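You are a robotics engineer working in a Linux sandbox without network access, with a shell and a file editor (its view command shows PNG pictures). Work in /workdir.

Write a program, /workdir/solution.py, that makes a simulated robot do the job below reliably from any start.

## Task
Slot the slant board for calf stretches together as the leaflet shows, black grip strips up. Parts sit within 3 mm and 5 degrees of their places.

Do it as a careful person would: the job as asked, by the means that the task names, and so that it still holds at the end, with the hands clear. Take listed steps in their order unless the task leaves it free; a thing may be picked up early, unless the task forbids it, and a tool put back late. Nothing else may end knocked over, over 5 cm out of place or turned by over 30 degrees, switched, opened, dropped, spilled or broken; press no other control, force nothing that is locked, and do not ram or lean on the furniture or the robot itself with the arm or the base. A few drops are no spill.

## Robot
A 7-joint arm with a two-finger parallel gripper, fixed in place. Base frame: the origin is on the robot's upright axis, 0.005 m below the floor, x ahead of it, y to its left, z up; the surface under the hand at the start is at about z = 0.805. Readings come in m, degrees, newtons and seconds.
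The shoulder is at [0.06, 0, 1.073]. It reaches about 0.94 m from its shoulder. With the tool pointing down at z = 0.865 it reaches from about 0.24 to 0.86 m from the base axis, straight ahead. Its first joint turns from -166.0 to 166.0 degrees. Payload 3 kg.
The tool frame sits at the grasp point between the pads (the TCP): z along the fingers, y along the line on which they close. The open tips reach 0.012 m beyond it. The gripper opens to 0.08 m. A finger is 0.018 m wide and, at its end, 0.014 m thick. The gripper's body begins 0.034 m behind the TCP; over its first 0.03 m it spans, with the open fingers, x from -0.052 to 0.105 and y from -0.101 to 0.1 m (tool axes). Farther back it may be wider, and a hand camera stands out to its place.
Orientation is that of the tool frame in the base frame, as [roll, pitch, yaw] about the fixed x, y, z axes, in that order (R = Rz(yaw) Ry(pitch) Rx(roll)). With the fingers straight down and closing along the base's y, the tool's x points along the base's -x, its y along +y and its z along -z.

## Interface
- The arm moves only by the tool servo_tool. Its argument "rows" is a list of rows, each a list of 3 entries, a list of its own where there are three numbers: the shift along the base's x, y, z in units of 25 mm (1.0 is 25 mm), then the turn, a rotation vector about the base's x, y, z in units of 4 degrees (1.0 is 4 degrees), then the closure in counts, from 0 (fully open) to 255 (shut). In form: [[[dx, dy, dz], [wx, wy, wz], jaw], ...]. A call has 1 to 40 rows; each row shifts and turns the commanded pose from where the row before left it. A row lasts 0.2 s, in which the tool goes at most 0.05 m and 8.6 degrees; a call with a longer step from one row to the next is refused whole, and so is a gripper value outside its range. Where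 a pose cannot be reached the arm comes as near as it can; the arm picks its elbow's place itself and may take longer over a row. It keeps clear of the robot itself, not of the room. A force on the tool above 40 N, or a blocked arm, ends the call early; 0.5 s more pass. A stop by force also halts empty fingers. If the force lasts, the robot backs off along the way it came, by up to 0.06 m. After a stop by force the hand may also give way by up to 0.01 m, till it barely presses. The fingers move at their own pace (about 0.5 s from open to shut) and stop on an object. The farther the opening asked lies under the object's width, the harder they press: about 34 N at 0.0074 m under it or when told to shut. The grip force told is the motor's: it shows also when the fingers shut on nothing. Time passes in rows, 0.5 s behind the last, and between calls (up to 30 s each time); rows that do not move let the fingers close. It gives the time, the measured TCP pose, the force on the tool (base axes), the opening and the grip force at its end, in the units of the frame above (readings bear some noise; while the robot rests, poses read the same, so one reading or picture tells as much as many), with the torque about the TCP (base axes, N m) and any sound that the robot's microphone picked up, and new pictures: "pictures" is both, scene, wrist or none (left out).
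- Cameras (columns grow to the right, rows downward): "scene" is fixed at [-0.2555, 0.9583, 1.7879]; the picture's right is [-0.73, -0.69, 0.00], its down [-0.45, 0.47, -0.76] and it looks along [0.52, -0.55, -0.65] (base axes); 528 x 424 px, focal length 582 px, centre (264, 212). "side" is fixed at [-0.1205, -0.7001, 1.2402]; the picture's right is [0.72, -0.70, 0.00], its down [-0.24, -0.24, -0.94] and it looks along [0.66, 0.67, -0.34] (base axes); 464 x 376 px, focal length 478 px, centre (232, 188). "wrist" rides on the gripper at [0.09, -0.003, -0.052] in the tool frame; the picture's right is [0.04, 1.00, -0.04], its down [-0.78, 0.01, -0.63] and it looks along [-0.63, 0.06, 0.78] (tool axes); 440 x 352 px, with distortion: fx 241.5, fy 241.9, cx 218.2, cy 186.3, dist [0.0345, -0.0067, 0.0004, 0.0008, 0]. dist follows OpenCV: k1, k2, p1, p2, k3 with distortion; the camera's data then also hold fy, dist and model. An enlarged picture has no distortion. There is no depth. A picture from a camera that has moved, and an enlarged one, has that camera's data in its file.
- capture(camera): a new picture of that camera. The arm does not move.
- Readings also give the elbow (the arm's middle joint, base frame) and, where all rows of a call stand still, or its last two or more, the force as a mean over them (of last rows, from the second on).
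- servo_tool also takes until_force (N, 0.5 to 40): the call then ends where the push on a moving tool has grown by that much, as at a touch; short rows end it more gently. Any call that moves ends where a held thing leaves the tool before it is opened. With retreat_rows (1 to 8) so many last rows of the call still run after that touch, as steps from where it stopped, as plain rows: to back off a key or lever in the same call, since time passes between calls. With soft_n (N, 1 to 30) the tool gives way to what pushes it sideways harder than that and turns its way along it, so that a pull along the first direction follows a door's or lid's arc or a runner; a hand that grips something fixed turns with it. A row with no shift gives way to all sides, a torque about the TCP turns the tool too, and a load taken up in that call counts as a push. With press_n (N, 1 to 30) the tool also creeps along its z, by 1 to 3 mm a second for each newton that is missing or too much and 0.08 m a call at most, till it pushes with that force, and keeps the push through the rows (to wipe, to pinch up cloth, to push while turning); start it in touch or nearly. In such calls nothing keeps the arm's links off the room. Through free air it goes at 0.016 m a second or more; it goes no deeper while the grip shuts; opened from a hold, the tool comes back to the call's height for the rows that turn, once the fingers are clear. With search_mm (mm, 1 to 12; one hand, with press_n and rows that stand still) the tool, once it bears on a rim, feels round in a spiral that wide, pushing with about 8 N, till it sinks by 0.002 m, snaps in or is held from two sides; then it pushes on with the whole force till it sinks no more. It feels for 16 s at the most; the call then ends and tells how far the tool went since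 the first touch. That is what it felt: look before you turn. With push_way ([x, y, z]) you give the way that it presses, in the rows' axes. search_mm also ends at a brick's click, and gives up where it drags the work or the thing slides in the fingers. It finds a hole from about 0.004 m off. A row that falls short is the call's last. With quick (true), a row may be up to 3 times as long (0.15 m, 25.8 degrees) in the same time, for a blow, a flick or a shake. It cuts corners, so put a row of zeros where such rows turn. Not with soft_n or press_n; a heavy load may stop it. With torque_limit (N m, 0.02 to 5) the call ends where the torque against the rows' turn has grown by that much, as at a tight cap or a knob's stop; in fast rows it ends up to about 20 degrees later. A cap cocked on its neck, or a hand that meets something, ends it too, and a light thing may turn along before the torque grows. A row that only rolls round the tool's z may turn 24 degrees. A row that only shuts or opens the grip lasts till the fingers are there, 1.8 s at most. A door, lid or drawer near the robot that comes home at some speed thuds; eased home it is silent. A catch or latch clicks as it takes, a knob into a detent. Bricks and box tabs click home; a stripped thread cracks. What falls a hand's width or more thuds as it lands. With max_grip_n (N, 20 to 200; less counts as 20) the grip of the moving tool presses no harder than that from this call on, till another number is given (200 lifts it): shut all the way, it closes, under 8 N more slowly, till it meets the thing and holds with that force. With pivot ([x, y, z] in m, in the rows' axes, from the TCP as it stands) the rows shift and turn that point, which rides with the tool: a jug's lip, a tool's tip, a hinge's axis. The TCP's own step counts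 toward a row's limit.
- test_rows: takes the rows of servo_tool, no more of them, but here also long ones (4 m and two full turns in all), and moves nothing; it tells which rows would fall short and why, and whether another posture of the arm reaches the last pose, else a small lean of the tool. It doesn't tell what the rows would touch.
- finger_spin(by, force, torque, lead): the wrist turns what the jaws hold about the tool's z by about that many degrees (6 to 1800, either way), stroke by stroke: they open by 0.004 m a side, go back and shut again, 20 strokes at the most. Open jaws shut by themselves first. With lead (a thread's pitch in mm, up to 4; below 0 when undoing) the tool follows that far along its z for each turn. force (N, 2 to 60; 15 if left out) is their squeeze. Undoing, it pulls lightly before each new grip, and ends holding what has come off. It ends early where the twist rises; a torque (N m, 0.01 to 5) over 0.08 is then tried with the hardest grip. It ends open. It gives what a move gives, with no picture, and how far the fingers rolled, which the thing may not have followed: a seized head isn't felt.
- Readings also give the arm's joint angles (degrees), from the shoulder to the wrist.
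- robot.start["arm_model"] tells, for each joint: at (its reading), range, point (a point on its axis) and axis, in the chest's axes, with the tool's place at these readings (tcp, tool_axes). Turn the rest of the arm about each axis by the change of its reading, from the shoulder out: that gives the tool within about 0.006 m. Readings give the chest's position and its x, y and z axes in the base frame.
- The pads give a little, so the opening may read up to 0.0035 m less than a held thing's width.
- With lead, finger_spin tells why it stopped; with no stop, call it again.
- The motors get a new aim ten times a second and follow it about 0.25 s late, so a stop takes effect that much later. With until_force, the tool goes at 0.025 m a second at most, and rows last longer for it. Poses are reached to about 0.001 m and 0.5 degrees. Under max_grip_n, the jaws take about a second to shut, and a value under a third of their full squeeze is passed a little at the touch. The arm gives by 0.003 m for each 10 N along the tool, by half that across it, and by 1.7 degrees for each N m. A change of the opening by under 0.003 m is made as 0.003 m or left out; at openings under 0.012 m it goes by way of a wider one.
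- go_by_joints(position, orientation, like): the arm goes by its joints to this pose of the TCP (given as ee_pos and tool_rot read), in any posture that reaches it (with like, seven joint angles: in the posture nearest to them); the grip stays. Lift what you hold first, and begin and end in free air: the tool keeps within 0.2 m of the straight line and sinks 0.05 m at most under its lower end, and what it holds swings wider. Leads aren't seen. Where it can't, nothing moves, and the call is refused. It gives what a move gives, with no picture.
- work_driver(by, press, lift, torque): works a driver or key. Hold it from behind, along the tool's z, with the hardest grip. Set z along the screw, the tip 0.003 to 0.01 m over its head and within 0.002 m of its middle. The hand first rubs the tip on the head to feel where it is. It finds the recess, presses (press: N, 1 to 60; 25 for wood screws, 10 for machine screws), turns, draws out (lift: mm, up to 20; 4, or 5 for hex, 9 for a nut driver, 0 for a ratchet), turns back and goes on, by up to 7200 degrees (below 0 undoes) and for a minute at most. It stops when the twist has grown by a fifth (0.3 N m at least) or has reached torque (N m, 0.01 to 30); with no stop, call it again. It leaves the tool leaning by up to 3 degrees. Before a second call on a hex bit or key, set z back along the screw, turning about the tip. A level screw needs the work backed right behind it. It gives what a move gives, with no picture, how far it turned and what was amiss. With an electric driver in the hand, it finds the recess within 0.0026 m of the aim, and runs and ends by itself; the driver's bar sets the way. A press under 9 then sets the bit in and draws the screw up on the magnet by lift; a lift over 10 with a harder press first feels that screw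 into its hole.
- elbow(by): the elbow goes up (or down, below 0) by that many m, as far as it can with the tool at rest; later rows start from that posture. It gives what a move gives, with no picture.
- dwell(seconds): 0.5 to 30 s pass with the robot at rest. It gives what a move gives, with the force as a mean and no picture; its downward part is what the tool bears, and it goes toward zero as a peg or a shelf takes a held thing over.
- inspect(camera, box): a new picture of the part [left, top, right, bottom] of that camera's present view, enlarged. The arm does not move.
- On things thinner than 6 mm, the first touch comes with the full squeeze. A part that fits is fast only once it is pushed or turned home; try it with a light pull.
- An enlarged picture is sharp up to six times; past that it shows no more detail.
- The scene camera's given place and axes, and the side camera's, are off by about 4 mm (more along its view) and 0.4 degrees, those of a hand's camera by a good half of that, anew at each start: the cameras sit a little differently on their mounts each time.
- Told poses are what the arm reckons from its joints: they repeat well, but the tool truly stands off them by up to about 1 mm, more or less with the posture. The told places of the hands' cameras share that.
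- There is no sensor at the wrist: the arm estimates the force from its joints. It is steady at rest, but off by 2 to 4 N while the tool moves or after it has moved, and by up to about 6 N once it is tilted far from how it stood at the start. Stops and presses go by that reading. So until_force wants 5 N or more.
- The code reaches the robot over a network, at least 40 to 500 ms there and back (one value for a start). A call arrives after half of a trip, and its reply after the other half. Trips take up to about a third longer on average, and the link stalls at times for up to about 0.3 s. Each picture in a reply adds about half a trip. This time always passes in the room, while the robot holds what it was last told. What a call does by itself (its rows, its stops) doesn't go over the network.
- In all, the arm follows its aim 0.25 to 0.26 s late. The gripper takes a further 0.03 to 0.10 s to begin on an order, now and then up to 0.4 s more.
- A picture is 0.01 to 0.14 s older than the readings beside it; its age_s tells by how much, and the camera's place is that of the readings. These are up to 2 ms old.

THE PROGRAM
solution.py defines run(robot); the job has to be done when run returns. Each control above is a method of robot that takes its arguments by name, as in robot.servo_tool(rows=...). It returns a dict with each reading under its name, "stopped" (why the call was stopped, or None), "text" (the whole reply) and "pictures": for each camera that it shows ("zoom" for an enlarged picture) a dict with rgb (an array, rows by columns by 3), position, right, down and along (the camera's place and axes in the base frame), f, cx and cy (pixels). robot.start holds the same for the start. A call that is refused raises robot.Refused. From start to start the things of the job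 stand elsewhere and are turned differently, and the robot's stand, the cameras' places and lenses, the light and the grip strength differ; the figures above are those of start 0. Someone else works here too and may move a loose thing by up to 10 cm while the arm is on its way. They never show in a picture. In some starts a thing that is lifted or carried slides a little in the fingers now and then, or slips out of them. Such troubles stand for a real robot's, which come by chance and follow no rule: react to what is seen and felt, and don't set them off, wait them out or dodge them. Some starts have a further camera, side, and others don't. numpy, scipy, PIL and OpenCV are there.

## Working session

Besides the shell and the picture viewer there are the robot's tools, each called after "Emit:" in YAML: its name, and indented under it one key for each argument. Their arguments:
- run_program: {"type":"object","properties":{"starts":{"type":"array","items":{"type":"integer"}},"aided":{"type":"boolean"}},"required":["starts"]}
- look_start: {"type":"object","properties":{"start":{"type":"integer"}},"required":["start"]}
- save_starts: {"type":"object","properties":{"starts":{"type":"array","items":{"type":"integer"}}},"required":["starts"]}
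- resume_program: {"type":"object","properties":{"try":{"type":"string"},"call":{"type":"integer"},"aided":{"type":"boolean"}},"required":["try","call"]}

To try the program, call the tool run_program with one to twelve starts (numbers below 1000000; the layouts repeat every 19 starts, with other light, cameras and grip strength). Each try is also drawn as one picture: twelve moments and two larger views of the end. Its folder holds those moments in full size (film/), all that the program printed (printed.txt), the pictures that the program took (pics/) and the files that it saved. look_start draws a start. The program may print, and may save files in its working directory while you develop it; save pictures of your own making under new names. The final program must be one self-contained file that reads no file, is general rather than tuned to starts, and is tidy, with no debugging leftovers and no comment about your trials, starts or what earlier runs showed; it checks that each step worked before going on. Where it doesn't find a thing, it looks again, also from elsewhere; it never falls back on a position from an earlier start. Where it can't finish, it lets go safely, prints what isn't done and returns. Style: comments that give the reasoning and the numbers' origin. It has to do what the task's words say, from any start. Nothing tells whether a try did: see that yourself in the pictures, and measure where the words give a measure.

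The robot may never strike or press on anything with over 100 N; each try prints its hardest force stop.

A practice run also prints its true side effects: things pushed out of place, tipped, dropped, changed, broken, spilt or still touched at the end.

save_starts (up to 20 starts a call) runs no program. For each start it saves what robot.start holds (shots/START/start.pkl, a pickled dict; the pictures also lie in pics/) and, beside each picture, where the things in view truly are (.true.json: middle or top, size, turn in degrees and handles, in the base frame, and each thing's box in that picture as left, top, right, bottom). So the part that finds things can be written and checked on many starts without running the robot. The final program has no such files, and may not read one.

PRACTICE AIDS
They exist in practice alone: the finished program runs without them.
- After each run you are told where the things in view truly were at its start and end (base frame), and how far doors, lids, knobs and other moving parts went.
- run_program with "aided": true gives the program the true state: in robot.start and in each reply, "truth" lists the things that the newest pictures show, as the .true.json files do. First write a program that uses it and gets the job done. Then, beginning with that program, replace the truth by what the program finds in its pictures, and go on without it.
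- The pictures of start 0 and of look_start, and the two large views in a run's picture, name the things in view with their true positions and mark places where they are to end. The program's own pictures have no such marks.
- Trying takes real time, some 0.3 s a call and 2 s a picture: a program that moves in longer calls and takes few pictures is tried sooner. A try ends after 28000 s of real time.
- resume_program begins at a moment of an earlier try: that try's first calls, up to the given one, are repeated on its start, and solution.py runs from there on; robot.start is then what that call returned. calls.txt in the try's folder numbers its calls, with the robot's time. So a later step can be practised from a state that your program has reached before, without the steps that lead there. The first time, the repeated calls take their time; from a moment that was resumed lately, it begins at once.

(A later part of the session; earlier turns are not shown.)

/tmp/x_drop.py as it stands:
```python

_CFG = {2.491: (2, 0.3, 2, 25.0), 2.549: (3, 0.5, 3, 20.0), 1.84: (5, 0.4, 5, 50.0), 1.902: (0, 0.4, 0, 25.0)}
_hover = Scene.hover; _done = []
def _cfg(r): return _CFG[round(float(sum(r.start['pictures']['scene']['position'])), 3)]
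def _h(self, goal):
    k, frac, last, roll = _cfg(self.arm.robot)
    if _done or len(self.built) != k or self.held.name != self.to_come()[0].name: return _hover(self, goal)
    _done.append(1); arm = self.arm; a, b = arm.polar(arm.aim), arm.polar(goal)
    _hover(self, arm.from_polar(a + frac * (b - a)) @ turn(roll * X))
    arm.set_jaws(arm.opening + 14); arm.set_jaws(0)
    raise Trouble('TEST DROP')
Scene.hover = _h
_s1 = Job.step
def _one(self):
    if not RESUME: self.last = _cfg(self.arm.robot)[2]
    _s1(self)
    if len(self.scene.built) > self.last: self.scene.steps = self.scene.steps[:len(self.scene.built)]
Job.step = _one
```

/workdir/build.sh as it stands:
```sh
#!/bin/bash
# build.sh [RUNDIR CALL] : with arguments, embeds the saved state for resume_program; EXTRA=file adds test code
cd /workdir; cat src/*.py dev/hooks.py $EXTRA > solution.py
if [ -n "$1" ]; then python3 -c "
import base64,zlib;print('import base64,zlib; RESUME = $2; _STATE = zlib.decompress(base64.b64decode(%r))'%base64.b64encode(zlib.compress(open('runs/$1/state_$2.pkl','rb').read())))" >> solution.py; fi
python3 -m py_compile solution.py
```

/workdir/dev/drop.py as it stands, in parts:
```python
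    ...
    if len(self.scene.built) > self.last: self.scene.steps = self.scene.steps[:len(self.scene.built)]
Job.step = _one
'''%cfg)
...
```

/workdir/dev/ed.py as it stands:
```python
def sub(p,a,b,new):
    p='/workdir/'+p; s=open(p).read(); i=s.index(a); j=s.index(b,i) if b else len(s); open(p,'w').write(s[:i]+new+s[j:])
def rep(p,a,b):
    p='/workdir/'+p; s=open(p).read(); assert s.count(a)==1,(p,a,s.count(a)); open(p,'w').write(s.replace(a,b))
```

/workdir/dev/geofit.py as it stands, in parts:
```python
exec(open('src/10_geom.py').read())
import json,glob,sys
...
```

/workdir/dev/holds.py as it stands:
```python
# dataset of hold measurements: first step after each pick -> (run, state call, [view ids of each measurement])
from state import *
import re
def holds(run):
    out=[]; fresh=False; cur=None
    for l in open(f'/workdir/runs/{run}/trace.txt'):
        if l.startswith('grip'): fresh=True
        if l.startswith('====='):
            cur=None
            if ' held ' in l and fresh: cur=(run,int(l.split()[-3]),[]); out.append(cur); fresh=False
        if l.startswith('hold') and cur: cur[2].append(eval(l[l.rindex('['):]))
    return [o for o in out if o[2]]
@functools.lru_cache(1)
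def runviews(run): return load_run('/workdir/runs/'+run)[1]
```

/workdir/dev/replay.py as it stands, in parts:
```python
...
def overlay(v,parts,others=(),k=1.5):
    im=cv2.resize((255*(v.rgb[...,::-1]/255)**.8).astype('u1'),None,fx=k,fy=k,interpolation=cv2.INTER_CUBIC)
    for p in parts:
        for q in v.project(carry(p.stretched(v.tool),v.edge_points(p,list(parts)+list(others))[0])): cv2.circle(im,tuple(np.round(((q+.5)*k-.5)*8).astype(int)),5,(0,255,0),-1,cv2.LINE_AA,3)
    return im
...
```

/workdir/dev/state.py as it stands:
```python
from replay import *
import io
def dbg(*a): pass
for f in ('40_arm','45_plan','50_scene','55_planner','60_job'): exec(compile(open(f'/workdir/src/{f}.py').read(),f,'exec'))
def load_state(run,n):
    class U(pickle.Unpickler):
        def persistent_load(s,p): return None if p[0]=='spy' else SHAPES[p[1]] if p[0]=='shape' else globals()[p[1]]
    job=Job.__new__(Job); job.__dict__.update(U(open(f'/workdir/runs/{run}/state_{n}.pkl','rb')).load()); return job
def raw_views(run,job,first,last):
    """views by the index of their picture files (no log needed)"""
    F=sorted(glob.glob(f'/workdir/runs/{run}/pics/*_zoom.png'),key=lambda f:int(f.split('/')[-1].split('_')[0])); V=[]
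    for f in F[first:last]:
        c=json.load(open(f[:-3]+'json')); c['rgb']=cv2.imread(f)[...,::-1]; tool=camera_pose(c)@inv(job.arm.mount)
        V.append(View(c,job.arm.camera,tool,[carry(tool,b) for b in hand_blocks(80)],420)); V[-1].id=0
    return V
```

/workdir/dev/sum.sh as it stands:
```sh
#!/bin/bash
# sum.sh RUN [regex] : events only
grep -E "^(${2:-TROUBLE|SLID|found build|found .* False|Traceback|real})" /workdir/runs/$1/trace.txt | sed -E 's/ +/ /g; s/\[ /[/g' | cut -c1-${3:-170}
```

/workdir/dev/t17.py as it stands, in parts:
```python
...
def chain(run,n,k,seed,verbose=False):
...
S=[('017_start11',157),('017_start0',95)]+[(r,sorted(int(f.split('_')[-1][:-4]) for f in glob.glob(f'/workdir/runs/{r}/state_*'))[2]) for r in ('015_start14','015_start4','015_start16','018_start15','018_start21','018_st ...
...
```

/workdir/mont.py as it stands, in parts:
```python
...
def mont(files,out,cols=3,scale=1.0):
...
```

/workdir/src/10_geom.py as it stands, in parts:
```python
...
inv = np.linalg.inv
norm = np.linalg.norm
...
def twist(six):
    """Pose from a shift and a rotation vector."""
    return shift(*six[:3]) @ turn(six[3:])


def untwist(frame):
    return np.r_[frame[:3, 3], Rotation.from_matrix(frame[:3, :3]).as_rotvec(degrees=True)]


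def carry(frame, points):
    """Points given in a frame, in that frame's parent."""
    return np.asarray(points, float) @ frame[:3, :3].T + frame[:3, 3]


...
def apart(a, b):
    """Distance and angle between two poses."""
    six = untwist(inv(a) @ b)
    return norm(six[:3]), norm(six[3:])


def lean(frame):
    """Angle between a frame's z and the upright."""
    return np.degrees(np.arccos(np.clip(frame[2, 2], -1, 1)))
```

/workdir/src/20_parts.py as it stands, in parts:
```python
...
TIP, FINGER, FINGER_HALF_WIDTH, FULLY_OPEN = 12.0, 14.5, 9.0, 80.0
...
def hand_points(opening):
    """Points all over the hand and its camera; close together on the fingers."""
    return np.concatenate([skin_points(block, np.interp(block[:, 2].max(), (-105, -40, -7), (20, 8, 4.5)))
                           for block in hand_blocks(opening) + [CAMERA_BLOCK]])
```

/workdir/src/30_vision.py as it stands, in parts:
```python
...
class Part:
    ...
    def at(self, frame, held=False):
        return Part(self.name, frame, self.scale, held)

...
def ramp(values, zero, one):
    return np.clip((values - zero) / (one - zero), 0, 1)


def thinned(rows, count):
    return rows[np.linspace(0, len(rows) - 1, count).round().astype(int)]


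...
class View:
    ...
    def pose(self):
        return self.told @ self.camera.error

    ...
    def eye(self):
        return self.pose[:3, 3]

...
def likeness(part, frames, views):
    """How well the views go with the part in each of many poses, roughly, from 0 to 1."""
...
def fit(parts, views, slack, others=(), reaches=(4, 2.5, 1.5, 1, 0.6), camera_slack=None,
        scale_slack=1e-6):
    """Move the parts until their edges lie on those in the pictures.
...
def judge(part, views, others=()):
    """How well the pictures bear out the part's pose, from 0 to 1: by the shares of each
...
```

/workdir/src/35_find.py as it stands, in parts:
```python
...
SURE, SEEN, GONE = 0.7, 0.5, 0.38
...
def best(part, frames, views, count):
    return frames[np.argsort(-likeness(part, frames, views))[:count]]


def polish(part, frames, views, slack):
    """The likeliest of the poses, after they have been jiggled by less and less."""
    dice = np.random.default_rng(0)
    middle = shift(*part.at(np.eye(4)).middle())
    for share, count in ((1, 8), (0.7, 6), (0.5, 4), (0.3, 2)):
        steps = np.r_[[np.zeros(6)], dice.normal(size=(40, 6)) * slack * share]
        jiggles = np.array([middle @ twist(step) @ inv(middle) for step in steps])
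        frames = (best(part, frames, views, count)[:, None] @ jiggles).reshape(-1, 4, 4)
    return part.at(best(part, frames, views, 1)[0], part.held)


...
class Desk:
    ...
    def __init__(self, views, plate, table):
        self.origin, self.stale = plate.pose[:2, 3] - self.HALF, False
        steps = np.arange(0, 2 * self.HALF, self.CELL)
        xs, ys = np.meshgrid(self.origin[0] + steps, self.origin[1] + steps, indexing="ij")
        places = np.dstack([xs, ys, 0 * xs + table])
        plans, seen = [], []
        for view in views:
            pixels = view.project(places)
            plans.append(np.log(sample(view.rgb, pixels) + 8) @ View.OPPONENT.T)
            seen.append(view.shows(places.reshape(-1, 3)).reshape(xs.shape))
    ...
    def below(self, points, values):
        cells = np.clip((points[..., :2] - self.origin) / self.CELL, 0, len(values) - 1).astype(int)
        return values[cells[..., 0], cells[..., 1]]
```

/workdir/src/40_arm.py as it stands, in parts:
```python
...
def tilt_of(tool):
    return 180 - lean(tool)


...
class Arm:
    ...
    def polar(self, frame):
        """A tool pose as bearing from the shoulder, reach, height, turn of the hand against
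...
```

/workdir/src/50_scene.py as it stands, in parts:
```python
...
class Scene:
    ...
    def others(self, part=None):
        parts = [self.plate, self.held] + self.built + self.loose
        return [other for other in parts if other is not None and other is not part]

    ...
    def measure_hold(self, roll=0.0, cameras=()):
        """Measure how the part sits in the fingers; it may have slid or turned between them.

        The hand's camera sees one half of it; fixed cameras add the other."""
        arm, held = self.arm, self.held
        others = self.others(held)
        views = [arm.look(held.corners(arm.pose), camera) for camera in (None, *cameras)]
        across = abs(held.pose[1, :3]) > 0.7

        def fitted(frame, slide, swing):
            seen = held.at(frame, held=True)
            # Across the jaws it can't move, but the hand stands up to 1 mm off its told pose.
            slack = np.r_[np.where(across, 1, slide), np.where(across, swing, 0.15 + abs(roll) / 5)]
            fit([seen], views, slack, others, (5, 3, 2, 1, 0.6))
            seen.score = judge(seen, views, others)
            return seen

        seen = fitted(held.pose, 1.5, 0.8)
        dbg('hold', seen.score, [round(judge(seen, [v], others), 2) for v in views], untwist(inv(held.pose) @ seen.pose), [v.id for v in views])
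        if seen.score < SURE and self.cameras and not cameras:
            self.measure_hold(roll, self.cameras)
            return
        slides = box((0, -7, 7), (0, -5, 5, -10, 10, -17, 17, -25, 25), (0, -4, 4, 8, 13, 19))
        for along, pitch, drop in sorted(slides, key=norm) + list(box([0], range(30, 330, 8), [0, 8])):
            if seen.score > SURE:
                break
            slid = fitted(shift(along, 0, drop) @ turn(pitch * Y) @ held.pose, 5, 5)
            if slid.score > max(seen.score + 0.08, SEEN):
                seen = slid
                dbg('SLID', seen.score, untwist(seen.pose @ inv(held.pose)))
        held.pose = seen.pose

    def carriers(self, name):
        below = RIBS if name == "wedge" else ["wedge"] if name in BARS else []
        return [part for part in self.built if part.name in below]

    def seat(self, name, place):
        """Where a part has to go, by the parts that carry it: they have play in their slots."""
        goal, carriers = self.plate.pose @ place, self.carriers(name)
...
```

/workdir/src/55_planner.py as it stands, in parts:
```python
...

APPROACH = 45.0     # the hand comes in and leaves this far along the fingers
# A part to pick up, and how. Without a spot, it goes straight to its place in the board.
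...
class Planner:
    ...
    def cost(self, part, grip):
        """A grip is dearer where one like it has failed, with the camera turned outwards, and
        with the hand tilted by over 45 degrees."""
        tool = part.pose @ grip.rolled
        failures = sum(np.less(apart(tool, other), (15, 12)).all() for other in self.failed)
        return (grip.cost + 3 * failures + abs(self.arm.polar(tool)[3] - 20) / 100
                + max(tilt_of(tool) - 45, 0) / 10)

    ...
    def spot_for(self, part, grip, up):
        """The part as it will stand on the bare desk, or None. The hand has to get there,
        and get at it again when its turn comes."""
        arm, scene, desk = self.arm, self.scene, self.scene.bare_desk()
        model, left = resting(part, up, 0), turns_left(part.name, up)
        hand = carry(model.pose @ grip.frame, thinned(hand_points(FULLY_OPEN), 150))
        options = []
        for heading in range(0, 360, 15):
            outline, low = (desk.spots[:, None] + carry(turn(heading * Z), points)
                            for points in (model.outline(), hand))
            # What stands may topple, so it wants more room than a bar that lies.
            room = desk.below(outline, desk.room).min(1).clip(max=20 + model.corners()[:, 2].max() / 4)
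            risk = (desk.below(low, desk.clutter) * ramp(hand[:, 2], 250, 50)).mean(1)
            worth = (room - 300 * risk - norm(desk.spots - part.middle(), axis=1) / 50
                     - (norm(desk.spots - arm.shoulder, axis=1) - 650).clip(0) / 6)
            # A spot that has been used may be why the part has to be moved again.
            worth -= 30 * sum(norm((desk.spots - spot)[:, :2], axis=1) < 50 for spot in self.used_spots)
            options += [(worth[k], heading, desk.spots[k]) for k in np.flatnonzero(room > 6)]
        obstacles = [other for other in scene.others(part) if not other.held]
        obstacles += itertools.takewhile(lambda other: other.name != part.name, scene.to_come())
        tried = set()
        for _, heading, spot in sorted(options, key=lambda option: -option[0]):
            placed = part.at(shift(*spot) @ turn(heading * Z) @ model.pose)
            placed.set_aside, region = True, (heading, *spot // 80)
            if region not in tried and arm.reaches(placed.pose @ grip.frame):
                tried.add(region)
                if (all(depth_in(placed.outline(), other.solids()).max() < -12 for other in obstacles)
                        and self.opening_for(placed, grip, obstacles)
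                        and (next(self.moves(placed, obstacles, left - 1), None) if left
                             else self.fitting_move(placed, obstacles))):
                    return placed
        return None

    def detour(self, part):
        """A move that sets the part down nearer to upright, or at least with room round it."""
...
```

Emit:
run_program:
  starts: [0,16,9,3]

```text
start 0: the program crashed; ended at 791 s after 321 calls; force stops 0; side effects: none; picture: runs/019_start0/film.png
truly, at the start (base frame, m): base plate middle [0.5, 0.128, 0.816], turned -78.0 degrees; low cross rib middle [0.499, -0.103, 0.846], turned 99.0 degrees; tall cross rib middle [0.509, -0.17, 0.867], turned 99.0 degrees; wedge side middle [0.653, 0.158, 0.884], turned 98.0 degrees; wedge side middle [0.726, 0.168, 0.884], turned 98.0 degrees; heel bar middle [0.505, -0.254, 0.832], turned 76.0 degrees; tread slat middle [0.444, 0.531, 0.822], turned 90.0 degrees; tread slat middle [0.443, 0.47, 0.822], turned 83.0 degrees; tread slat middle [0.41, 0.38, 0.822], turned -102.0 degrees; tread slat middle [0.453, 0.637, 0.814], turned -86.0 degrees; tread slat middle [0.556, -0.426, 0.814], turned -78.0 degrees; rib board middle [0.515, -0.207, 0.817], turned -81.0 degrees; add key middle [0.703, -0.217, 0.864], slid to -0.0 (shut 0.0, open 0.002); start key middle [0.707, -0.257, 0.864], slid to -0.0 (shut 0.0, open 0.002); clear key middle [0.712, -0.296, 0.864], slid to -0.0 (shut 0.0, open 0.002); hold timer middle [0.702, -0.257, 0.834], turned -84.0 degrees
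truly, at the end (base frame, m): base plate middle [0.498, 0.128, 0.816], turned -79.0 degrees; low cross rib middle [0.489, 0.18, 0.845], turned 101.0 degrees; tall cross rib middle [0.515, 0.04, 0.865], turned 101.0 degrees; wedge side middle [0.6, 0.076, 0.841], turned 146.0 degrees; wedge side middle [0.441, 0.117, 0.898], turned -79.0 degrees; heel bar middle [0.505, -0.254, 0.832], turned 76.0 degrees; tread slat middle [0.444, 0.531, 0.822], turned 90.0 degrees; tread slat middle [0.443, 0.47, 0.822], turned 83.0 degrees; tread slat middle [0.41, 0.38, 0.822], turned -102.0 degrees; tread slat middle [0.453, 0.637, 0.814], turned -86.0 degrees; tread slat middle [0.557, -0.427, 0.814], turned -78.0 degrees; wedge board middle [0.691, 0.163, 0.818], turned -82.0 degrees; rib board middle [0.515, -0.207, 0.817], turned -81.0 degrees; middle bench drawer middle [0.55, 0.124, 0.674], slid to 0.0359 (shut 0.0, open 0.36); tread board middle [0.45, 0.454, 0.809], turned -87.0 degrees
truly, parts that move: add key slides from 0 (shut) to 2 (open) mm: -0 at the start, -0 to -0 on the way, -0 at the end; start key slides from 0 (shut) to 2 (open) mm: -0 at the start, -0 to -0 on the way, -0 at the end; clear key slides from 0 (shut) to 2 (open) mm: -0 at the start, -0 to -0 on the way, -0 at the end; mat spray trigger turns from 0 (shut) to 20 (open) degrees: -0 at the start, -0 to -0 on the way, -0 at the end; middle bench drawer slides from 0 (shut) to 360 (open) mm: 35.9 at the start, 35.9 to 35.9 on the way, 35.9 at the end
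Trouble: TEST DROP.
Trouble: the part has slipped out of the fingers.
Trouble: the desk is not where the wedge was to be set down.
Trouble: the desk is not where the wedge was to be set down.
Trouble: the wedge is not where it was seen.
Trouble: the wedge does not go in.
Traceback (most recent call last):
  File "solution.py", line 2233, in run
    try: _run(spy)
         ~~~~^^^^^
  File "solution.py", line 2159, in run
    done = job.work()
  File "solution.py", line 2142, in work
    if self.attempt(action) and action == self.review:
       ~~~~~~~~~~~~^^^^^^^^
  File "solution.py", line 2127, in attempt
    action()
    ~~~~~~^^
  File "solution.py", line 2098, in review
    views = scene.close_views(some[1].middle(), 0, np.concatenate([bar.corners() for bar in bars]))
                              ~~~~^^^
IndexError: list index out of range

start 16: the program crashed; ended at 520 s after 277 calls; force stops 0; side effects: none; picture: runs/019_start16/film.png
truly, at the start (base frame, m): base plate middle [0.469, 0.068, 0.805], turned -90.0 degrees; low cross rib middle [0.461, -0.192, 0.833], turned 97.0 degrees; tall cross rib middle [0.468, -0.256, 0.853], turned 97.0 degrees; wedge side middle [0.639, 0.058, 0.869], turned 97.0 degrees; wedge side middle [0.708, 0.066, 0.869], turned 97.0 degrees; heel bar middle [0.481, -0.294, 0.819], turned 97.0 degrees; tread slat middle [0.346, 0.54, 0.809], turned 18.0 degrees; tread slat middle [0.413, 0.413, 0.811], turned 99.0 degrees; tread slat middle [0.433, 0.35, 0.811], turned 89.0 degrees; tread slat middle [0.422, 0.284, 0.811], turned 89.0 degrees; tread slat middle [0.475, -0.434, 0.809], turned -25.0 degrees; rib board middle [0.473, -0.29, 0.806], turned -83.0 degrees; wedge board middle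 [0.674, 0.062, 0.807], turned -83.0 degrees; add key middle [0.662, -0.26, 0.853], slid to -0.0 (shut 0.0, open 0.002)
truly, at the end (base frame, m): base plate middle [0.419, 0.049, 0.805], turned -91.0 degrees; low cross rib middle [0.421, 0.098, 0.832], turned 88.0 degrees; tall cross rib middle [0.417, -0.035, 0.851], turned 88.0 degrees; wedge side middle [0.365, 0.051, 0.881], turned -92.0 degrees; wedge side middle [0.474, 0.048, 0.881], turned -92.0 degrees; heel bar middle [0.481, -0.294, 0.819], turned 97.0 degrees; tread slat middle [0.346, 0.54, 0.809], turned 18.0 degrees; tread slat middle [0.413, 0.413, 0.811], turned 99.0 degrees; tread slat middle [0.433, 0.35, 0.811], turned 89.0 degrees; tread slat middle [0.422, 0.284, 0.811], turned 89.0 degrees; tread slat middle [0.475, -0.434, 0.809], turned -25.0 degrees; wedge board middle [0.674, 0.062, 0.807], turned -83.0 degrees; middle bench drawer middle [0.549, 0.073, 0.663], slid to 0.0 (shut 0.0, open 0.36); tread board middle [0.427, 0.378, 0.799], turned -88.0 degrees; rib board middle [0.473, -0.29, 0.806], turned -83.0 degrees; add key middle [0.662, -0.26, 0.853], slid to -0.0 (shut 0.0, open 0.002)
truly, parts that move: add key slides from 0 (shut) to 2 (open) mm: -0 at the start, -0 to -0 on the way, -0 at the end; mat spray trigger turns from 0 (shut) to 20 (open) degrees: -0 at the start, -0 to -0 on the way, -0 at the end; middle bench drawer slides from 0 (shut) to 360 (open) mm: 0 at the start, 0 to 0 on the way, 0 at the end; start key slides from 0 (shut) to 2 (open) mm: -0 at the start, -0 to -0 on the way, -0 at the end; clear key slides from 0 (shut) to 2 (open) mm: -0 at the start, -0 to -0 on the way, -0 at the end; right bench drawer slides from 0 (shut) to 360 (open) mm: 0 at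 the start, 0 to 0 on the way, 0 at the end
Trouble: the base plate has moved.
Trouble: TEST DROP.
Traceback (most recent call last):
  File "solution.py", line 2233, in run
    try: _run(spy)
         ~~~~^^^^^
  File "solution.py", line 2159, in run
    done = job.work()
  File "solution.py", line 2142, in work
    if self.attempt(action) and action == self.review:
       ~~~~~~~~~~~~^^^^^^^^
  File "solution.py", line 2127, in attempt
    action()
    ~~~~~~^^
  File "solution.py", line 2098, in review
    views = scene.close_views(some[1].middle(), 0, np.concatenate([bar.corners() for bar in bars]))
                              ~~~~^^^
IndexError: list index out of range

start 9: the program crashed; ended at 580 s after 324 calls; force stops 0; side effects: none; picture: runs/019_start9/film.png
truly, at the start (base frame, m): base plate middle [0.527, 0.077, 0.814], turned -79.0 degrees; low cross rib middle [0.53, -0.133, 0.842], turned 86.0 degrees; tall cross rib middle [0.526, -0.196, 0.861], turned 86.0 degrees; wedge side middle [0.684, 0.096, 0.877], turned 93.0 degrees; wedge side middle [0.752, 0.099, 0.877], turned 93.0 degrees; heel bar middle [0.507, -0.248, 0.828], turned 70.0 degrees; tread slat middle [0.456, 0.598, 0.818], turned -159.0 degrees; tread slat middle [0.532, 0.459, 0.82], turned 76.0 degrees; tread slat middle [0.505, 0.389, 0.82], turned -102.0 degrees; tread slat middle [0.512, 0.335, 0.82], turned 80.0 degrees; tread slat middle [0.522, -0.376, 0.818], turned -158.0 degrees; wedge board middle [0.718, 0.097, 0.816], turned -87.0 degrees; rib board middle [0.523, -0.23, 0.815], turned -94.0 degrees
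truly, at the end (base frame, m): base plate middle [0.526, 0.077, 0.814], turned -79.0 degrees; low cross rib middle [0.517, 0.125, 0.84], turned 101.0 degrees; tall cross rib middle [0.542, -0.004, 0.859], turned 101.0 degrees; wedge side middle [0.473, 0.067, 0.889], turned -79.0 degrees; wedge side middle [0.578, 0.089, 0.89], turned -79.0 degrees; heel bar middle [0.503, 0.194, 0.877], turned 102.0 degrees; tread slat middle [0.456, 0.598, 0.818], turned -159.0 degrees; tread slat middle [0.532, 0.459, 0.82], turned 76.0 degrees; tread slat middle [0.51, 0.155, 0.883], turned -79.0 degrees; tread slat middle [0.426, -0.462, 0.812], turned 0.0 degrees; tread slat middle [0.522, -0.376, 0.818], turned -158.0 degrees; tread board middle [0.519, 0.427, 0.808], turned -91.0 degrees; wedge board middle [0.718, 0.097, 0.816], turned -87.0 degrees; middle bench drawer middle [0.61, 0.09, 0.672], slid to 0.0 (shut 0.0, open 0.36); yoga block middle [0.782, 0.511, 0.842], turned -7.0 degrees
truly, parts that move: mat spray trigger turns from 0 (shut) to 20 (open) degrees: -0 at the start, -0 to -0 on the way, -0 at the end; add key slides from 0 (shut) to 2 (open) mm: -0 at the start, -0 to -0 on the way, -0 at the end; middle bench drawer slides from 0 (shut) to 360 (open) mm: 0 at the start, 0 to 0 on the way, 0 at the end; start key slides from 0 (shut) to 2 (open) mm: -0 at the start, -0 to -0 on the way, -0 at the end; clear key slides from 0 (shut) to 2 (open) mm: -0 at the start, -0 to -0 on the way, -0 at the end; right bench drawer slides from 0 (shut) to 360 (open) mm: 0 at the start, 0 to 0 on the way, 0 at the end
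Trouble: TEST DROP.
Traceback (most recent call last):
  File "solution.py", line 2233, in run
    try: _run(spy)
         ~~~~^^^^^
  File "solution.py", line 2159, in run
    done = job.work()
  File "solution.py", line 2142, in work
    if self.attempt(action) and action == self.review:
       ~~~~~~~~~~~~^^^^^^^^
  File "solution.py", line 2127, in attempt
    action()
    ~~~~~~^^
  File "solution.py", line 2098, in review
    views = scene.close_views(some[1].middle(), 0, np.concatenate([bar.corners() for bar in bars]))
                              ~~~~^^^
IndexError: list index out of range

start 3: the program crashed; ended at 317 s after 137 calls; force stops 0; side effects: none; picture: runs/019_start3/film.png
truly, at the start (base frame, m): base plate middle [0.385, 0.385, 0.804], turned -68.0 degrees; low cross rib middle [0.516, 0.232, 0.832], turned -57.0 degrees; tall cross rib middle [0.543, 0.206, 0.849], turned 125.0 degrees; wedge side middle [0.521, 0.474, 0.866], turned 122.0 degrees; wedge side middle [0.571, 0.519, 0.866], turned 122.0 degrees; heel bar middle [0.547, 0.104, 0.819], turned -52.0 degrees; tread slat middle [0.091, 0.801, 0.807], turned 42.0 degrees; tread slat middle [0.172, 0.685, 0.81], turned 142.0 degrees; tread slat middle [0.191, 0.609, 0.81], turned -56.0 degrees; tread slat middle [0.244, 0.575, 0.81], turned 132.0 degrees; tread slat middle [0.612, 0.058, 0.81], turned -62.0 degrees; rib board middle [0.571, 0.154, 0.805], turned -55.0 degrees
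truly, at the end (base frame, m): base plate middle [0.384, 0.385, 0.804], turned -68.0 degrees; low cross rib middle [0.52, 0.226, 0.834], turned -55.0 degrees; tall cross rib middle [0.414, 0.31, 0.849], turned -68.0 degrees; wedge side middle [0.521, 0.474, 0.866], turned 122.0 degrees; wedge side middle [0.571, 0.519, 0.866], turned 122.0 degrees; heel bar middle [0.547, 0.104, 0.819], turned -52.0 degrees; tread slat middle [0.091, 0.801, 0.807], turned 42.0 degrees; tread slat middle [0.172, 0.685, 0.81], turned 142.0 degrees; tread slat middle [0.191, 0.609, 0.81], turned -56.0 degrees; tread slat middle [0.244, 0.575, 0.81], turned 132.0 degrees; tread slat middle [0.612, 0.058, 0.81], turned -62.0 degrees; wedge board middle [0.543, 0.502, 0.806], turned -58.0 degrees; rib board middle [0.571, 0.154, 0.805], turned -55.0 degrees; add key middle [0.733, 0.238, 0.854], slid to -0.0 (shut 0.0, open 0.002); middle bench drawer middle [0.447, 0.464, 0.663], slid to 0.0 (shut 0.0, open 0.36); slant board leaflet middle [0.667, 0.677, 0.927], turned -53.0 degrees
truly, parts that move: clear key slides from 0 (shut) to 2 (open) mm: -0 at the start, -0 to -0 on the way, -0 at the end; middle bench drawer slides from 0 (shut) to 360 (open) mm: 0 at the start, 0 to 0 on the way, 0 at the end; add key slides from 0 (shut) to 2 (open) mm: -0 at the start, -0 to -0 on the way, -0 at the end; start key slides from 0 (shut) to 2 (open) mm: -0 at the start, -0 to -0 on the way, -0 at the end; mat spray trigger turns from 0 (shut) to 20 (open) degrees: -0 at the start, -0 to -0 on the way, -0 at the end; right bench drawer slides from 0 (shut) to 360 (open) mm: 0 at the start, 0 to 0 on the way, 0 at the end
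Trouble: TEST DROP.
Traceback (most recent call last):
  File "solution.py", line 2233, in run
    try: _run(spy)
         ~~~~^^^^^
  File "solution.py", line 2159, in run
    done = job.work()
  File "solution.py", line 2142, in work
    if self.attempt(action) and action == self.review:
       ~~~~~~~~~~~~^^^^^^^^
  File "solution.py", line 2127, in attempt
    action()
    ~~~~~~^^
  File "solution.py", line 2098, in review
    views = scene.close_views(some[1].middle(), 0, np.concatenate([bar.corners() for bar in bars]))
                              ~~~~^^^
IndexError: list index out of range
```

```bash
cd /workdir && sed -i "s/^Job.step = _one/Job.step = _one\n_rv = Job.review\nJob.review = lambda self: len(self.scene.built) == 10 and _rv(self)/" dev/drop.py; for s in 16 9 3; do echo == $s; dev/sum.sh 019_start$s 'TROUBLE|found .* False|close look|grip|SLID|lowered [^a]*$' 175 | sed -n '/TEST/,$p' | head -9; done; echo == 0; dev/sum.sh 019_start0 'TROUBLE|found .* False|close look|grip|SLID|hold|track|=====|lowered|blocked' 190 | sed -n '/TEST/,$p' | head -60
```

```text
== 16
TROUBLE TEST DROP
found wedge False 0.81 [672.47 -4.38 823.13] [-0.1 -0.99 -0.11] 187
close look wedge 0.96 195
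grip wedge [-55.13 9.2 32.22 85.86 -3.93 27.07] roll 0.0 w 76.27 80.0 151.41 [2.57 610.03 836.82 41.74 -0.59 12.1 0. ] (array([539., -551., 923.]), array([-1., 0., 0.]))
lowered [-0.45 0.03 -0.22] [0.13 0.15 1.9 ]
grip wedge [-12. -0. 10.65 -0. 20. 0. ] roll 10 w 11.84 27.84 29.94 [-49.51 734.06 910.46 106.46 50.18 7.29 0. ] None
== 9
TROUBLE TEST DROP
grip slat [-39.22 -0. 2.36 0. 0. -0. ] roll 0.0 w 35.0 51.0 207.63 [27.13 615.1 823.78 -21.02 10.24 -5.58 0. ] (array([426., -462., 812.]), array([0., 0., 1.]))
lowered [0.18 -0.2 0.02] [-0.04 0.48 0.24]
grip slat [0. 0. -3. 0. 0. 0.] roll 0 w 35.0 51.0 214.49 [41.15 591.87 831.48 -53. 0.01 -0.16 0. ] None
== 3
TROUBLE TEST DROP
close look low rib 0.27 80
found tall rib False 0.7 [491.24 235.84 834.64] [0.01 0.61 0.79] 72
close look tall rib 0.89 84
found low rib False 0.54 [523.58 220.55 830.8 ] [-0.02 -0.07 1. ] 72
close look low rib 0.63 88
grip tall rib [-75.72 -0. 8.08 -23.49 0. -178.46] roll 0.0 w 11.42 27.42 394.19 [24.43 419.18 864.88 5.41 38.92 -9.13 0. ] (array([664., -75., 841.]), array([0., 0., 1.]))
lowered [0.19 0.18 0.09] [0.71 0.17 0.09]
grip tall rib [0. 0. 13. 0. 0. 0.] roll 0 w 11.42 27.42 196.44 [-6.97 609.27 874.3 -37.87 0.23 0.33 0. ] None
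== 0
TROUBLE TEST DROP
===== wedge 2 134 cpu 37
close look wedge 0.37 144
found wedge False 0.8 [581.4 83.15 843.57] [0.23 -0.94 -0.25] 136
close look wedge 0.89 148
track wedge 0.89 [-0.74 1.32 -0.14 0.45 0.09 0.04] [176, 178]
grip wedge [-97.36 6.9 28.28 89. -15.69 15.69] roll 0.0 w 66.02 80.0 198.68 [7.86 598.81 844.02 -38.61 19.52 1.3 0. ] (array([720., -71., 942.]), array([-1., 0., 0.]))
track wedge 0.86 [0.51 -0.85 -0.22 -0.02 0.03 -0.09] [180]
TROUBLE the part has slipped out of the fingers
===== wedge 2 186 cpu 70
found wedge False 0.83 [576.57 88.44 843.86] [0.23 -0.93 -0.28] 188
close look wedge 0.81 196
track wedge 0.89 [-0.64 1.02 -0.11 0.4 0.08 -0.02] [200, 202]
grip wedge [-97.36 6.9 28.28 89. -15.69 15.69] roll 0.0 w 66.02 80.0 206.75 [8.23 594.14 845.15 -40.68 21.14 0.12 0. ] (array([720., -71., 942.]), array([-1., 0., 0.]))
track wedge 0.89 [0.17 -0.57 -0.17 -0.03 0.05 -0.15] [204]
===== wedge 2 held 207 cpu 100
hold 0.4 [0.4] [0.47 1.46 0.36 -0. -0.04 0.49] [209]
hold 0.21 [0.24, 0.16, 0.11] [0.17 0.76 0.72 0.01 -0.01 0.6 ] [210, 211, 212]
lowered [0.2 -0.14 0.09] [-0.45 0.55 14.55]
TROUBLE the desk is not where the wedge was to be set down
===== wedge 2 held 215 cpu 123
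hold 0.41 [0.41] [0.52 0.33 -0.42 -0.01 0.01 -0.15] [217]
hold 0.26 [0.43, 0.18, 0.17] [0.28 0.33 -0.32 -0.01 -0.03 -0.2 ] [218, 219, 220]
lowered [-0.37 0.16 -0.1 ] [0.28 -0.18 26.41]
TROUBLE the desk is not where the wedge was to be set down
===== wedge 2 held 223 cpu 150
lowered [-0.22 0.2 -0.54] [-0.15 -0.3 1.41]
===== wedge 2 229 cpu 150
track wedge 0.32 [-0.95 1.46 -2.69 1.11 3.34 0.4 ] [231, 233]
TROUBLE the wedge is not where it was seen
===== wedge 2 234 cpu 152
found wedge False 0.85 [573.81 100.78 850.78] [0.26 -0.95 -0.19] 236
close look wedge 0.92 244
track wedge 0.82 [-0.27 -0.38 -0.44 -0.59 -0.25 0.02] [248, 250]
grip wedge [0. -0. 13. 0. 0. 0.] roll 0 w 12.61 28.61 121.85 [16.29 691.04 894.42 -97.61 19.72 -2.72 0. ] None
track wedge 0.89 [-0.12 -0.12 0.18 0.01 -0.03 -0.02] [252]
===== wedge 2 held 255 cpu 182
hold 0.77 [0.77] [0.06 -0.51 -0.2 0.02 0.15 -0.01] [257]
hold 0.29 [0.55, 0.22, 0.22] [0.97 -0.09 0.44 0.09 0.08 -0.09] [264, 265, 266]
SLID 0.8 [-6.27 -0.26 18.83 -0.19 0.39 0.06]
lowered [-1.23 -0.23 31.47 -1.4 0.16 32.57] aim 32.02 stop 0.0 0.0
lowered [-2.12 -0.59 31.75 -2.1 -0.05 31.62] aim 31.68 stop 0.0 0.0
lowered [-1.98 -0.45 31.71 -2. -0.16 31.83] aim 31.77 stop 0.0 0.0
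lowered [-2.22 -0.63 30.37 -2.28 -0.23 30.74] aim 30.56 stop 0.0 0.0
lowered [-2.63 -0.53 30.21 -2.65 0.16 30.33] aim 30.27 stop 0.0 0.0
lowered [-1.92 -0.73 28.2 -2.05 -0.18 29.06] aim 28.63 stop 0.0 0.0
lowered [-0.5 -0.95 24.97 -0.55 -0.41 25.34] aim 25.16 stop 0.0 0.0
lowered [-1.53 -1.06 14.07 -1.7 -0.57 15.18] aim 14.62 stop 0.0 0.0
TROUBLE the wedge does not go in
===== wedge 2 held 292 cpu 190
hold 0.93 [0.93] [-0.12 -0.1 0.44 0.02 -0.27 -0.04] [294]
hold 0.87 [0.95, 0.85, 0.86] [1.27 -0.26 0.31 -0.05 -0.23 -0.1 ] [301, 302, 303]
lowered [-0.8 -0.85 22.25 -0.71 -1.27 21.65] aim 21.95 stop 0.0 0.0
lowered [-0.28 -0.93 1.61 -0.23 -1.35 1.27] aim 1.44 stop 0.0 0.0
===== wedge 2 315 cpu 190
```

```bash
cd /workdir/dev && cat > t22.py <<'E'
from holds import *
ims=[]; rng=np.random.default_rng(0)
for run,n,ids in (('019_start0',207,[210,211,212]),('019_start0',215,[218,219,220]),('019_start0',255,[264,265,266])):
    job=load_state(run,n); sc=job.scene; h=sc.held; V=[runviews(run)[i] for i in ids]; ot=sc.others(h); t0=time.time()
    six=rng.normal(size=(40000,6))*[6,0,8,7,25,7]*rng.uniform(0,1.5,(40000,1)); F=np.tile(np.eye(4),(len(six),1,1)); F[:,:3,:3]=Rotation.from_rotvec(six[:,3:],degrees=True).as_matrix(); F[:,:3,3]=six[:,:3]; F=F@h.pose
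    R=[]
    for f in best(h,F,V,12):
        s=polish(h,f[None],V,[2,2,2,2,2,2]); fit([s],V,[5,5,5,3,3,3],ot,(5,3,2,1,.6)); s.score=judge(s,V,ot); R.append(s)
    s=max(R,key=lambda s:s.score); print([round(float(r.score),2) for r in R],untwist(s.pose@inv(h.pose)),[round(float(judge(s,[v],ot)),2) for v in V],time.time()-t0)
    if n<250: ims+=[cv2.resize(overlay(v,[s],k=1),(330,264),interpolation=cv2.INTER_AREA) for v in V]
mont(ims,'/workdir/pics/a.png',3)
E
python3 t22.py
```

```text
[0.62, 0.62, 0.62, 0.62, 0.62, 0.62, 0.62, 0.62, 0.62, 0.62, 0.62, 0.62] [  5.79  -0.17  -0.79   0.89 -13.74   8.6 ] [0.15, 0.94, 0.22] 2.0837857723236084
[0.46, 0.53, 0.45, 0.48, 0.45, 0.46, 0.51, 0.53, 0.5, 0.43, 0.53, 0.52] [  7.27   1.31  -2.83   1.19 -12.39   8.66] [0.19, 0.2, 0.85] 1.7550246715545654
[0.83, 0.84, 0.42, 0.84, 0.3, 0.43, 0.41, 0.86, 0.84, 0.85, 0.84, 0.84] [-5.94  0.21 19.41 -0.3   0.08  0.17] [0.95, 0.83, 0.85] 2.150569438934326
```

View /workdir/pics/a.png

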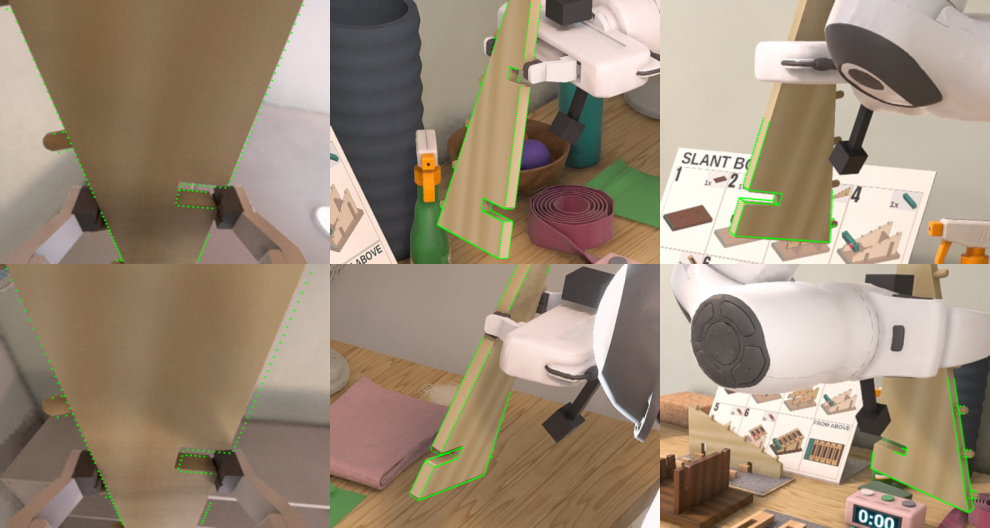

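```bash
cd /workdir/dev && python3 - <<'E'
from ed import *
rep('src/10_geom.py','''def untwist(frame):''','''def twists(sixes):
    frames = np.tile(np.eye(4), (len(sixes), 1, 1))
    frames[:, :3, :3] = Rotation.from_rotvec(sixes[:, 3:], degrees=True).as_matrix()
    frames[:, :3, 3] = sixes[:, :3]
    return frames


def untwist(frame):''')
rep('src/35_find.py','np.array([middle @ twist(step) @ inv(middle) for step in steps])','middle @ twists(steps) @ inv(middle)')
sub('src/50_scene.py','        across = abs(held.pose[1, :3]) > 0.7','    def carriers','''        across = abs(held.pose[1, :3]) > 0.7
        # Flat faces lie flat on the pads. A wedge that is held by its edges can rock.
        rock = 7 if held.name == "wedge" and not across[1] else 0.15 + abs(roll) / 5

        def fitted(frame, slide, swing):
            seen = held.at(frame, held=True)
            # Across the jaws it can't move, but the hand stands up to 1 mm off its told pose.
            fit([seen], views, np.r_[np.where(across, 1, slide), np.where(across, swing, rock)],
                others, (5, 3, 2, 1, 0.6))
            seen.score = judge(seen, views, others)
            return seen

        seen = fitted(held.pose, 1.5, 0.8)
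        dbg('hold', seen.score, [round(judge(seen, [v], others), 2) for v in views], untwist(inv(held.pose) @ seen.pose), [v.id for v in views])
        if seen.score < SURE and self.cameras and not cameras:
            self.measure_hold(roll, self.cameras)
            return
        if seen.score < SURE:
            # Most slips are small, but a part that is held by one end may swing right down.
            dice = np.random.default_rng(0)
            slips = dice.normal(size=(40000, 6)) * dice.uniform(0, 1.5, (40000, 1))
            slips *= (7, 0, 10, rock, 20, rock)
            slips[::4, 4] = dice.uniform(-110, 110, 10000)
            slid = max((fitted(frame, 5, 5) for frame in best(held, twists(slips) @ held.pose, views, 60)[::4]),
                       key=lambda part: part.score)
            dbg('SLID' if slid.score > max(seen.score + 0.1, GONE) else 'not slid', slid.score, untwist(slid.pose @ inv(held.pose)))
            if slid.score > max(seen.score + 0.1, GONE):
                seen = slid
        held.pose = seen.pose

''')
rep('src/55_planner.py','''        with the hand tilted by over 45 degrees."""''','''        with the hand tilted far, above all if that puts it low over things."""''')
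rep('src/55_planner.py','''        return (grip.cost + 3 * failures + abs(self.arm.polar(tool)[3] - 20) / 100
                + max(tilt_of(tool) - 45, 0) / 10)''','''        cost = grip.cost + 3 * failures + abs(self.arm.polar(tool)[3] - 20) / 100
        if tilt_of(tool) > 30 and lean(part.pose) > 20:
            cost += max(tilt_of(tool) - 45, 0) / 10 + 10 * self.scene.desk.risk(carry(tool, HAND_SKETCH))
        return cost''')
rep('src/55_planner.py','thinned(hand_points(FULLY_OPEN), 150))','HAND_SKETCH)')
rep('src/55_planner.py','''APPROACH = 45.0 ''','''HAND_SKETCH = thinned(hand_points(FULLY_OPEN)[hand_points(FULLY_OPEN)[:, 2] < -37], 120)
APPROACH = 45.0 ''')
rep('src/55_planner.py','''.max() / 4)
            risk = (desk.below(low, desk.clutter) * ramp(hand[:, 2], 250, 50)).mean(1)
            worth = (room - 300 * risk''','''.max() / 6)
            worth = (room - 600 * desk.risk(low)''')
rep('src/35_find.py','''        self.origin, self.stale = plate.pose[:2, 3] - self.HALF, False''','''        self.origin, self.table, self.stale = plate.pose[:2, 3] - self.HALF, table, False''')
open('/workdir/src/35_find.py','a').write('''
    def risk(self, points):
        """The share of the points that are over things, the lower the more. Most things on
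        the desk are about 50 mm high, hardly any over 250 mm."""
        return (self.below(points, self.clutter) * ramp(points[..., 2] - self.table, 250, 50)).mean(-1)
''')
E
cat > t23.py <<'E'
# measure_hold on recorded pictures with a wrong prior
from holds import *
rng=np.random.default_rng(1)
for run in sys.argv[1:]:
  o=''
  for _,n,V in holds(run):
    if len(V)<2 or len(V[-1])<2: continue
    job=load_state(run,n); sc=job.scene; D=runviews(run); vs=[D[i] for i in V[-1]]; job.arm.pose=vs[0].tool
    job.arm.look=lambda p,c=None: vs[0 if c is None else 1+sc.cameras.index(c)]
    sc.measure_hold(0,sc.cameras); true=sc.held.pose
    sc.held.pose=twist(np.array([rng.uniform(-10,10),0,-rng.uniform(0,6 if sc.held.name=='slat' else 18),0,rng.uniform(-20,20),0]))@true
    sc.measure_hold(0,sc.cameras); d,a=apart(true,sc.held.pose); o+=' %s%.1f/%.1f'%(sc.held.name[0],d,a)
  print(run[4:],len(sc.cameras),o,flush=True)
E
(python3 t23.py 018_start{12,15,18} > /tmp/a1 2>&1 & python3 t23.py 018_start{22,26,30} >/tmp/a2 2>&1; wait); cat /tmp/a1 /tmp/a2
```

```text
start12 2  t0.0/0.1 l0.1/0.1 w0.1/0.1 w0.2/0.2 h0.1/0.2 s0.2/0.2 s0.0/0.2 s0.0/0.1 s0.1/0.2 s0.2/0.1
start15 2  t0.1/0.1 l0.0/0.1 w0.0/0.2 w0.1/0.2 h0.1/0.1 s1.8/1.8 s0.0/0.1 s0.0/0.1 s0.1/0.2 s0.0/0.1
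start18 2  t0.0/0.1 l0.2/0.4 w0.2/0.2 w0.3/0.1 h0.1/0.2 s0.0/0.2 s0.0/0.1 s0.0/0.3 s0.1/0.3 s0.1/0.2
start22 2  t0.3/0.2 l0.1/0.2 w6.1/1.4 w13.9/1.3 h0.0/0.1 s0.1/0.5 s0.0/0.1 s0.0/0.1 s0.0/0.2 s0.0/0.1
start26 2  t0.1/0.1 l0.1/0.3 w13.5/3.0 w0.3/0.2 h0.0/0.1 s1.9/10.1 s0.0/0.1 s0.0/0.2 s0.0/0.1 s0.1/0.3
start30 2  t0.1/0.2 l0.0/0.1 w0.0/0.1 w0.1/0.1 h0.1/0.3 s0.7/1.0 s0.0/0.2 s0.1/0.4 s0.1/0.2
```

```bash
cd /workdir/dev && python3 - <<'E'
from ed import *
sub('src/50_scene.py','            slid = max((fitted(frame','    def carriers','''            scores, least = likeness(held, twists(slips) @ held.pose, views), max(seen.score + 0.08, GONE)
            for _ in range(20):
                slip = slips[scores.argmax()]
                scores[norm(slips - slip, axis=1) < 4] = 0
                slid = fitted(twist(slip) @ held.pose, 5, 5)
                if slid.score > max(seen.score, least):
                    seen = slid
                    dbg('SLID', slid.score, untwist(slid.pose @ inv(held.pose)))
        held.pose = seen.pose

''')
rep('dev/t23.py',"o+=' %s%.1f/%.1f'%(sc.held.name[0],d,a)","o+=' %s%.1f/%.1f(%d,%d)'%(sc.held.name[0],d,a,100*judge(sc.held,vs,sc.others()),100*judge(sc.held.at(true,True),vs,sc.others(sc.held))) if d+a>1 else '.'")
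E
(python3 t23.py 018_start{12,15,18,25} 015_start4 > /tmp/a1 2>&1 & python3 t23.py 018_start{22,26,30} 015_start{14,16} >/tmp/a2 2>&1; wait); cat /tmp/a1 /tmp/a2
```

```text
start12 2 ..........
start15 2 ..........
start18 2 . l13.8/8.9(30,65)........
start25 2 ..........
start4 2 ..........
start22 2 .. w6.1/1.4(30,90) w13.9/1.3(26,94)......
start26 2 .. w13.5/3.0(56,88).. s1.9/10.1(14,84)....
start30 2 . l14.9/8.7(23,87).......
start14 2 . l0.5/0.8(73,88)........
start16 2 . l16.3/9.1(42,91)..... s1.0/1.0(77,85) s1.6/1.5(61,83).
```

```bash
cd /workdir/dev && python3 - <<'E'
from ed import *
rep('src/50_scene.py','''            for _ in range(20):
                slip = slips[scores.argmax()]
                scores[norm(slips - slip, axis=1) < 4] = 0
''','''            scores /= 1 + norm(slips, axis=1) / 100
            for count in range(150):
                if seen.score > SURE and count > 15:
                    break
                slip = slips[scores.argmax()]
                scores[norm(slips - slip, axis=1) < 4] = 0
''')
E
(python3 t23.py 018_start{12,15,18,25} 015_start4 > /tmp/a1 2>&1 & python3 t23.py 018_start{22,26,30} 015_start{14,16} >/tmp/a2 2>&1; wait); cat /tmp/a1 /tmp/a2; timeout 100 python3 -X faulthandler -c "
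import faulthandler; faulthandler.dump_traceback_later(80)
from t17 import *
for seed in range(3): print(chain(*S[5],0,seed),flush=True)" 2>&1 | head -12
```

```text
start12 2 ..........
start15 2 ..........
start18 2 ..........
start25 2 ..........
start4 2 ..........
start22 2 ..........
start26 2 .. w1.0/0.2(87,88).......
start30 2 .........
start14 2 . l0.5/0.8(73,88)........
start16 2 ..........
Timeout (0:01:20)!
Thread 0x00007fdb3e8b7780 (most recent call first):
  <invalid frame>
```

```bash
cd /workdir/dev && timeout 200 python3 -c "
import signal,traceback
def h(s,f): traceback.print_stack(f,limit=9); raise SystemExit
signal.signal(signal.SIGALRM,h); signal.alarm(60)
from t17 import *
for seed in range(3): print(chain(*S[5],0,seed,4),flush=True)" 2>&1 | grep -v "^    " | cut -c1-150 | head -20
```

```text
  File "<string>", line 6, in <module>
  File "/workdir/dev/t17.py", line 21, in chain
  File "55_planner", line 157, in choices
  File "55_planner", line 137, in detour
  File "55_planner", line 126, in spot_for
  File "55_planner", line 93, in moves
```

```bash
cd /workdir/dev && python3 - <<'E'
from ed import *
rep('src/55_planner.py','''                    return placed
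        return None''','''                    return placed
            if len(tried) > 120:
                break
        return None''')
E
cd .. && ./build.sh
```

```text
(no output)
```

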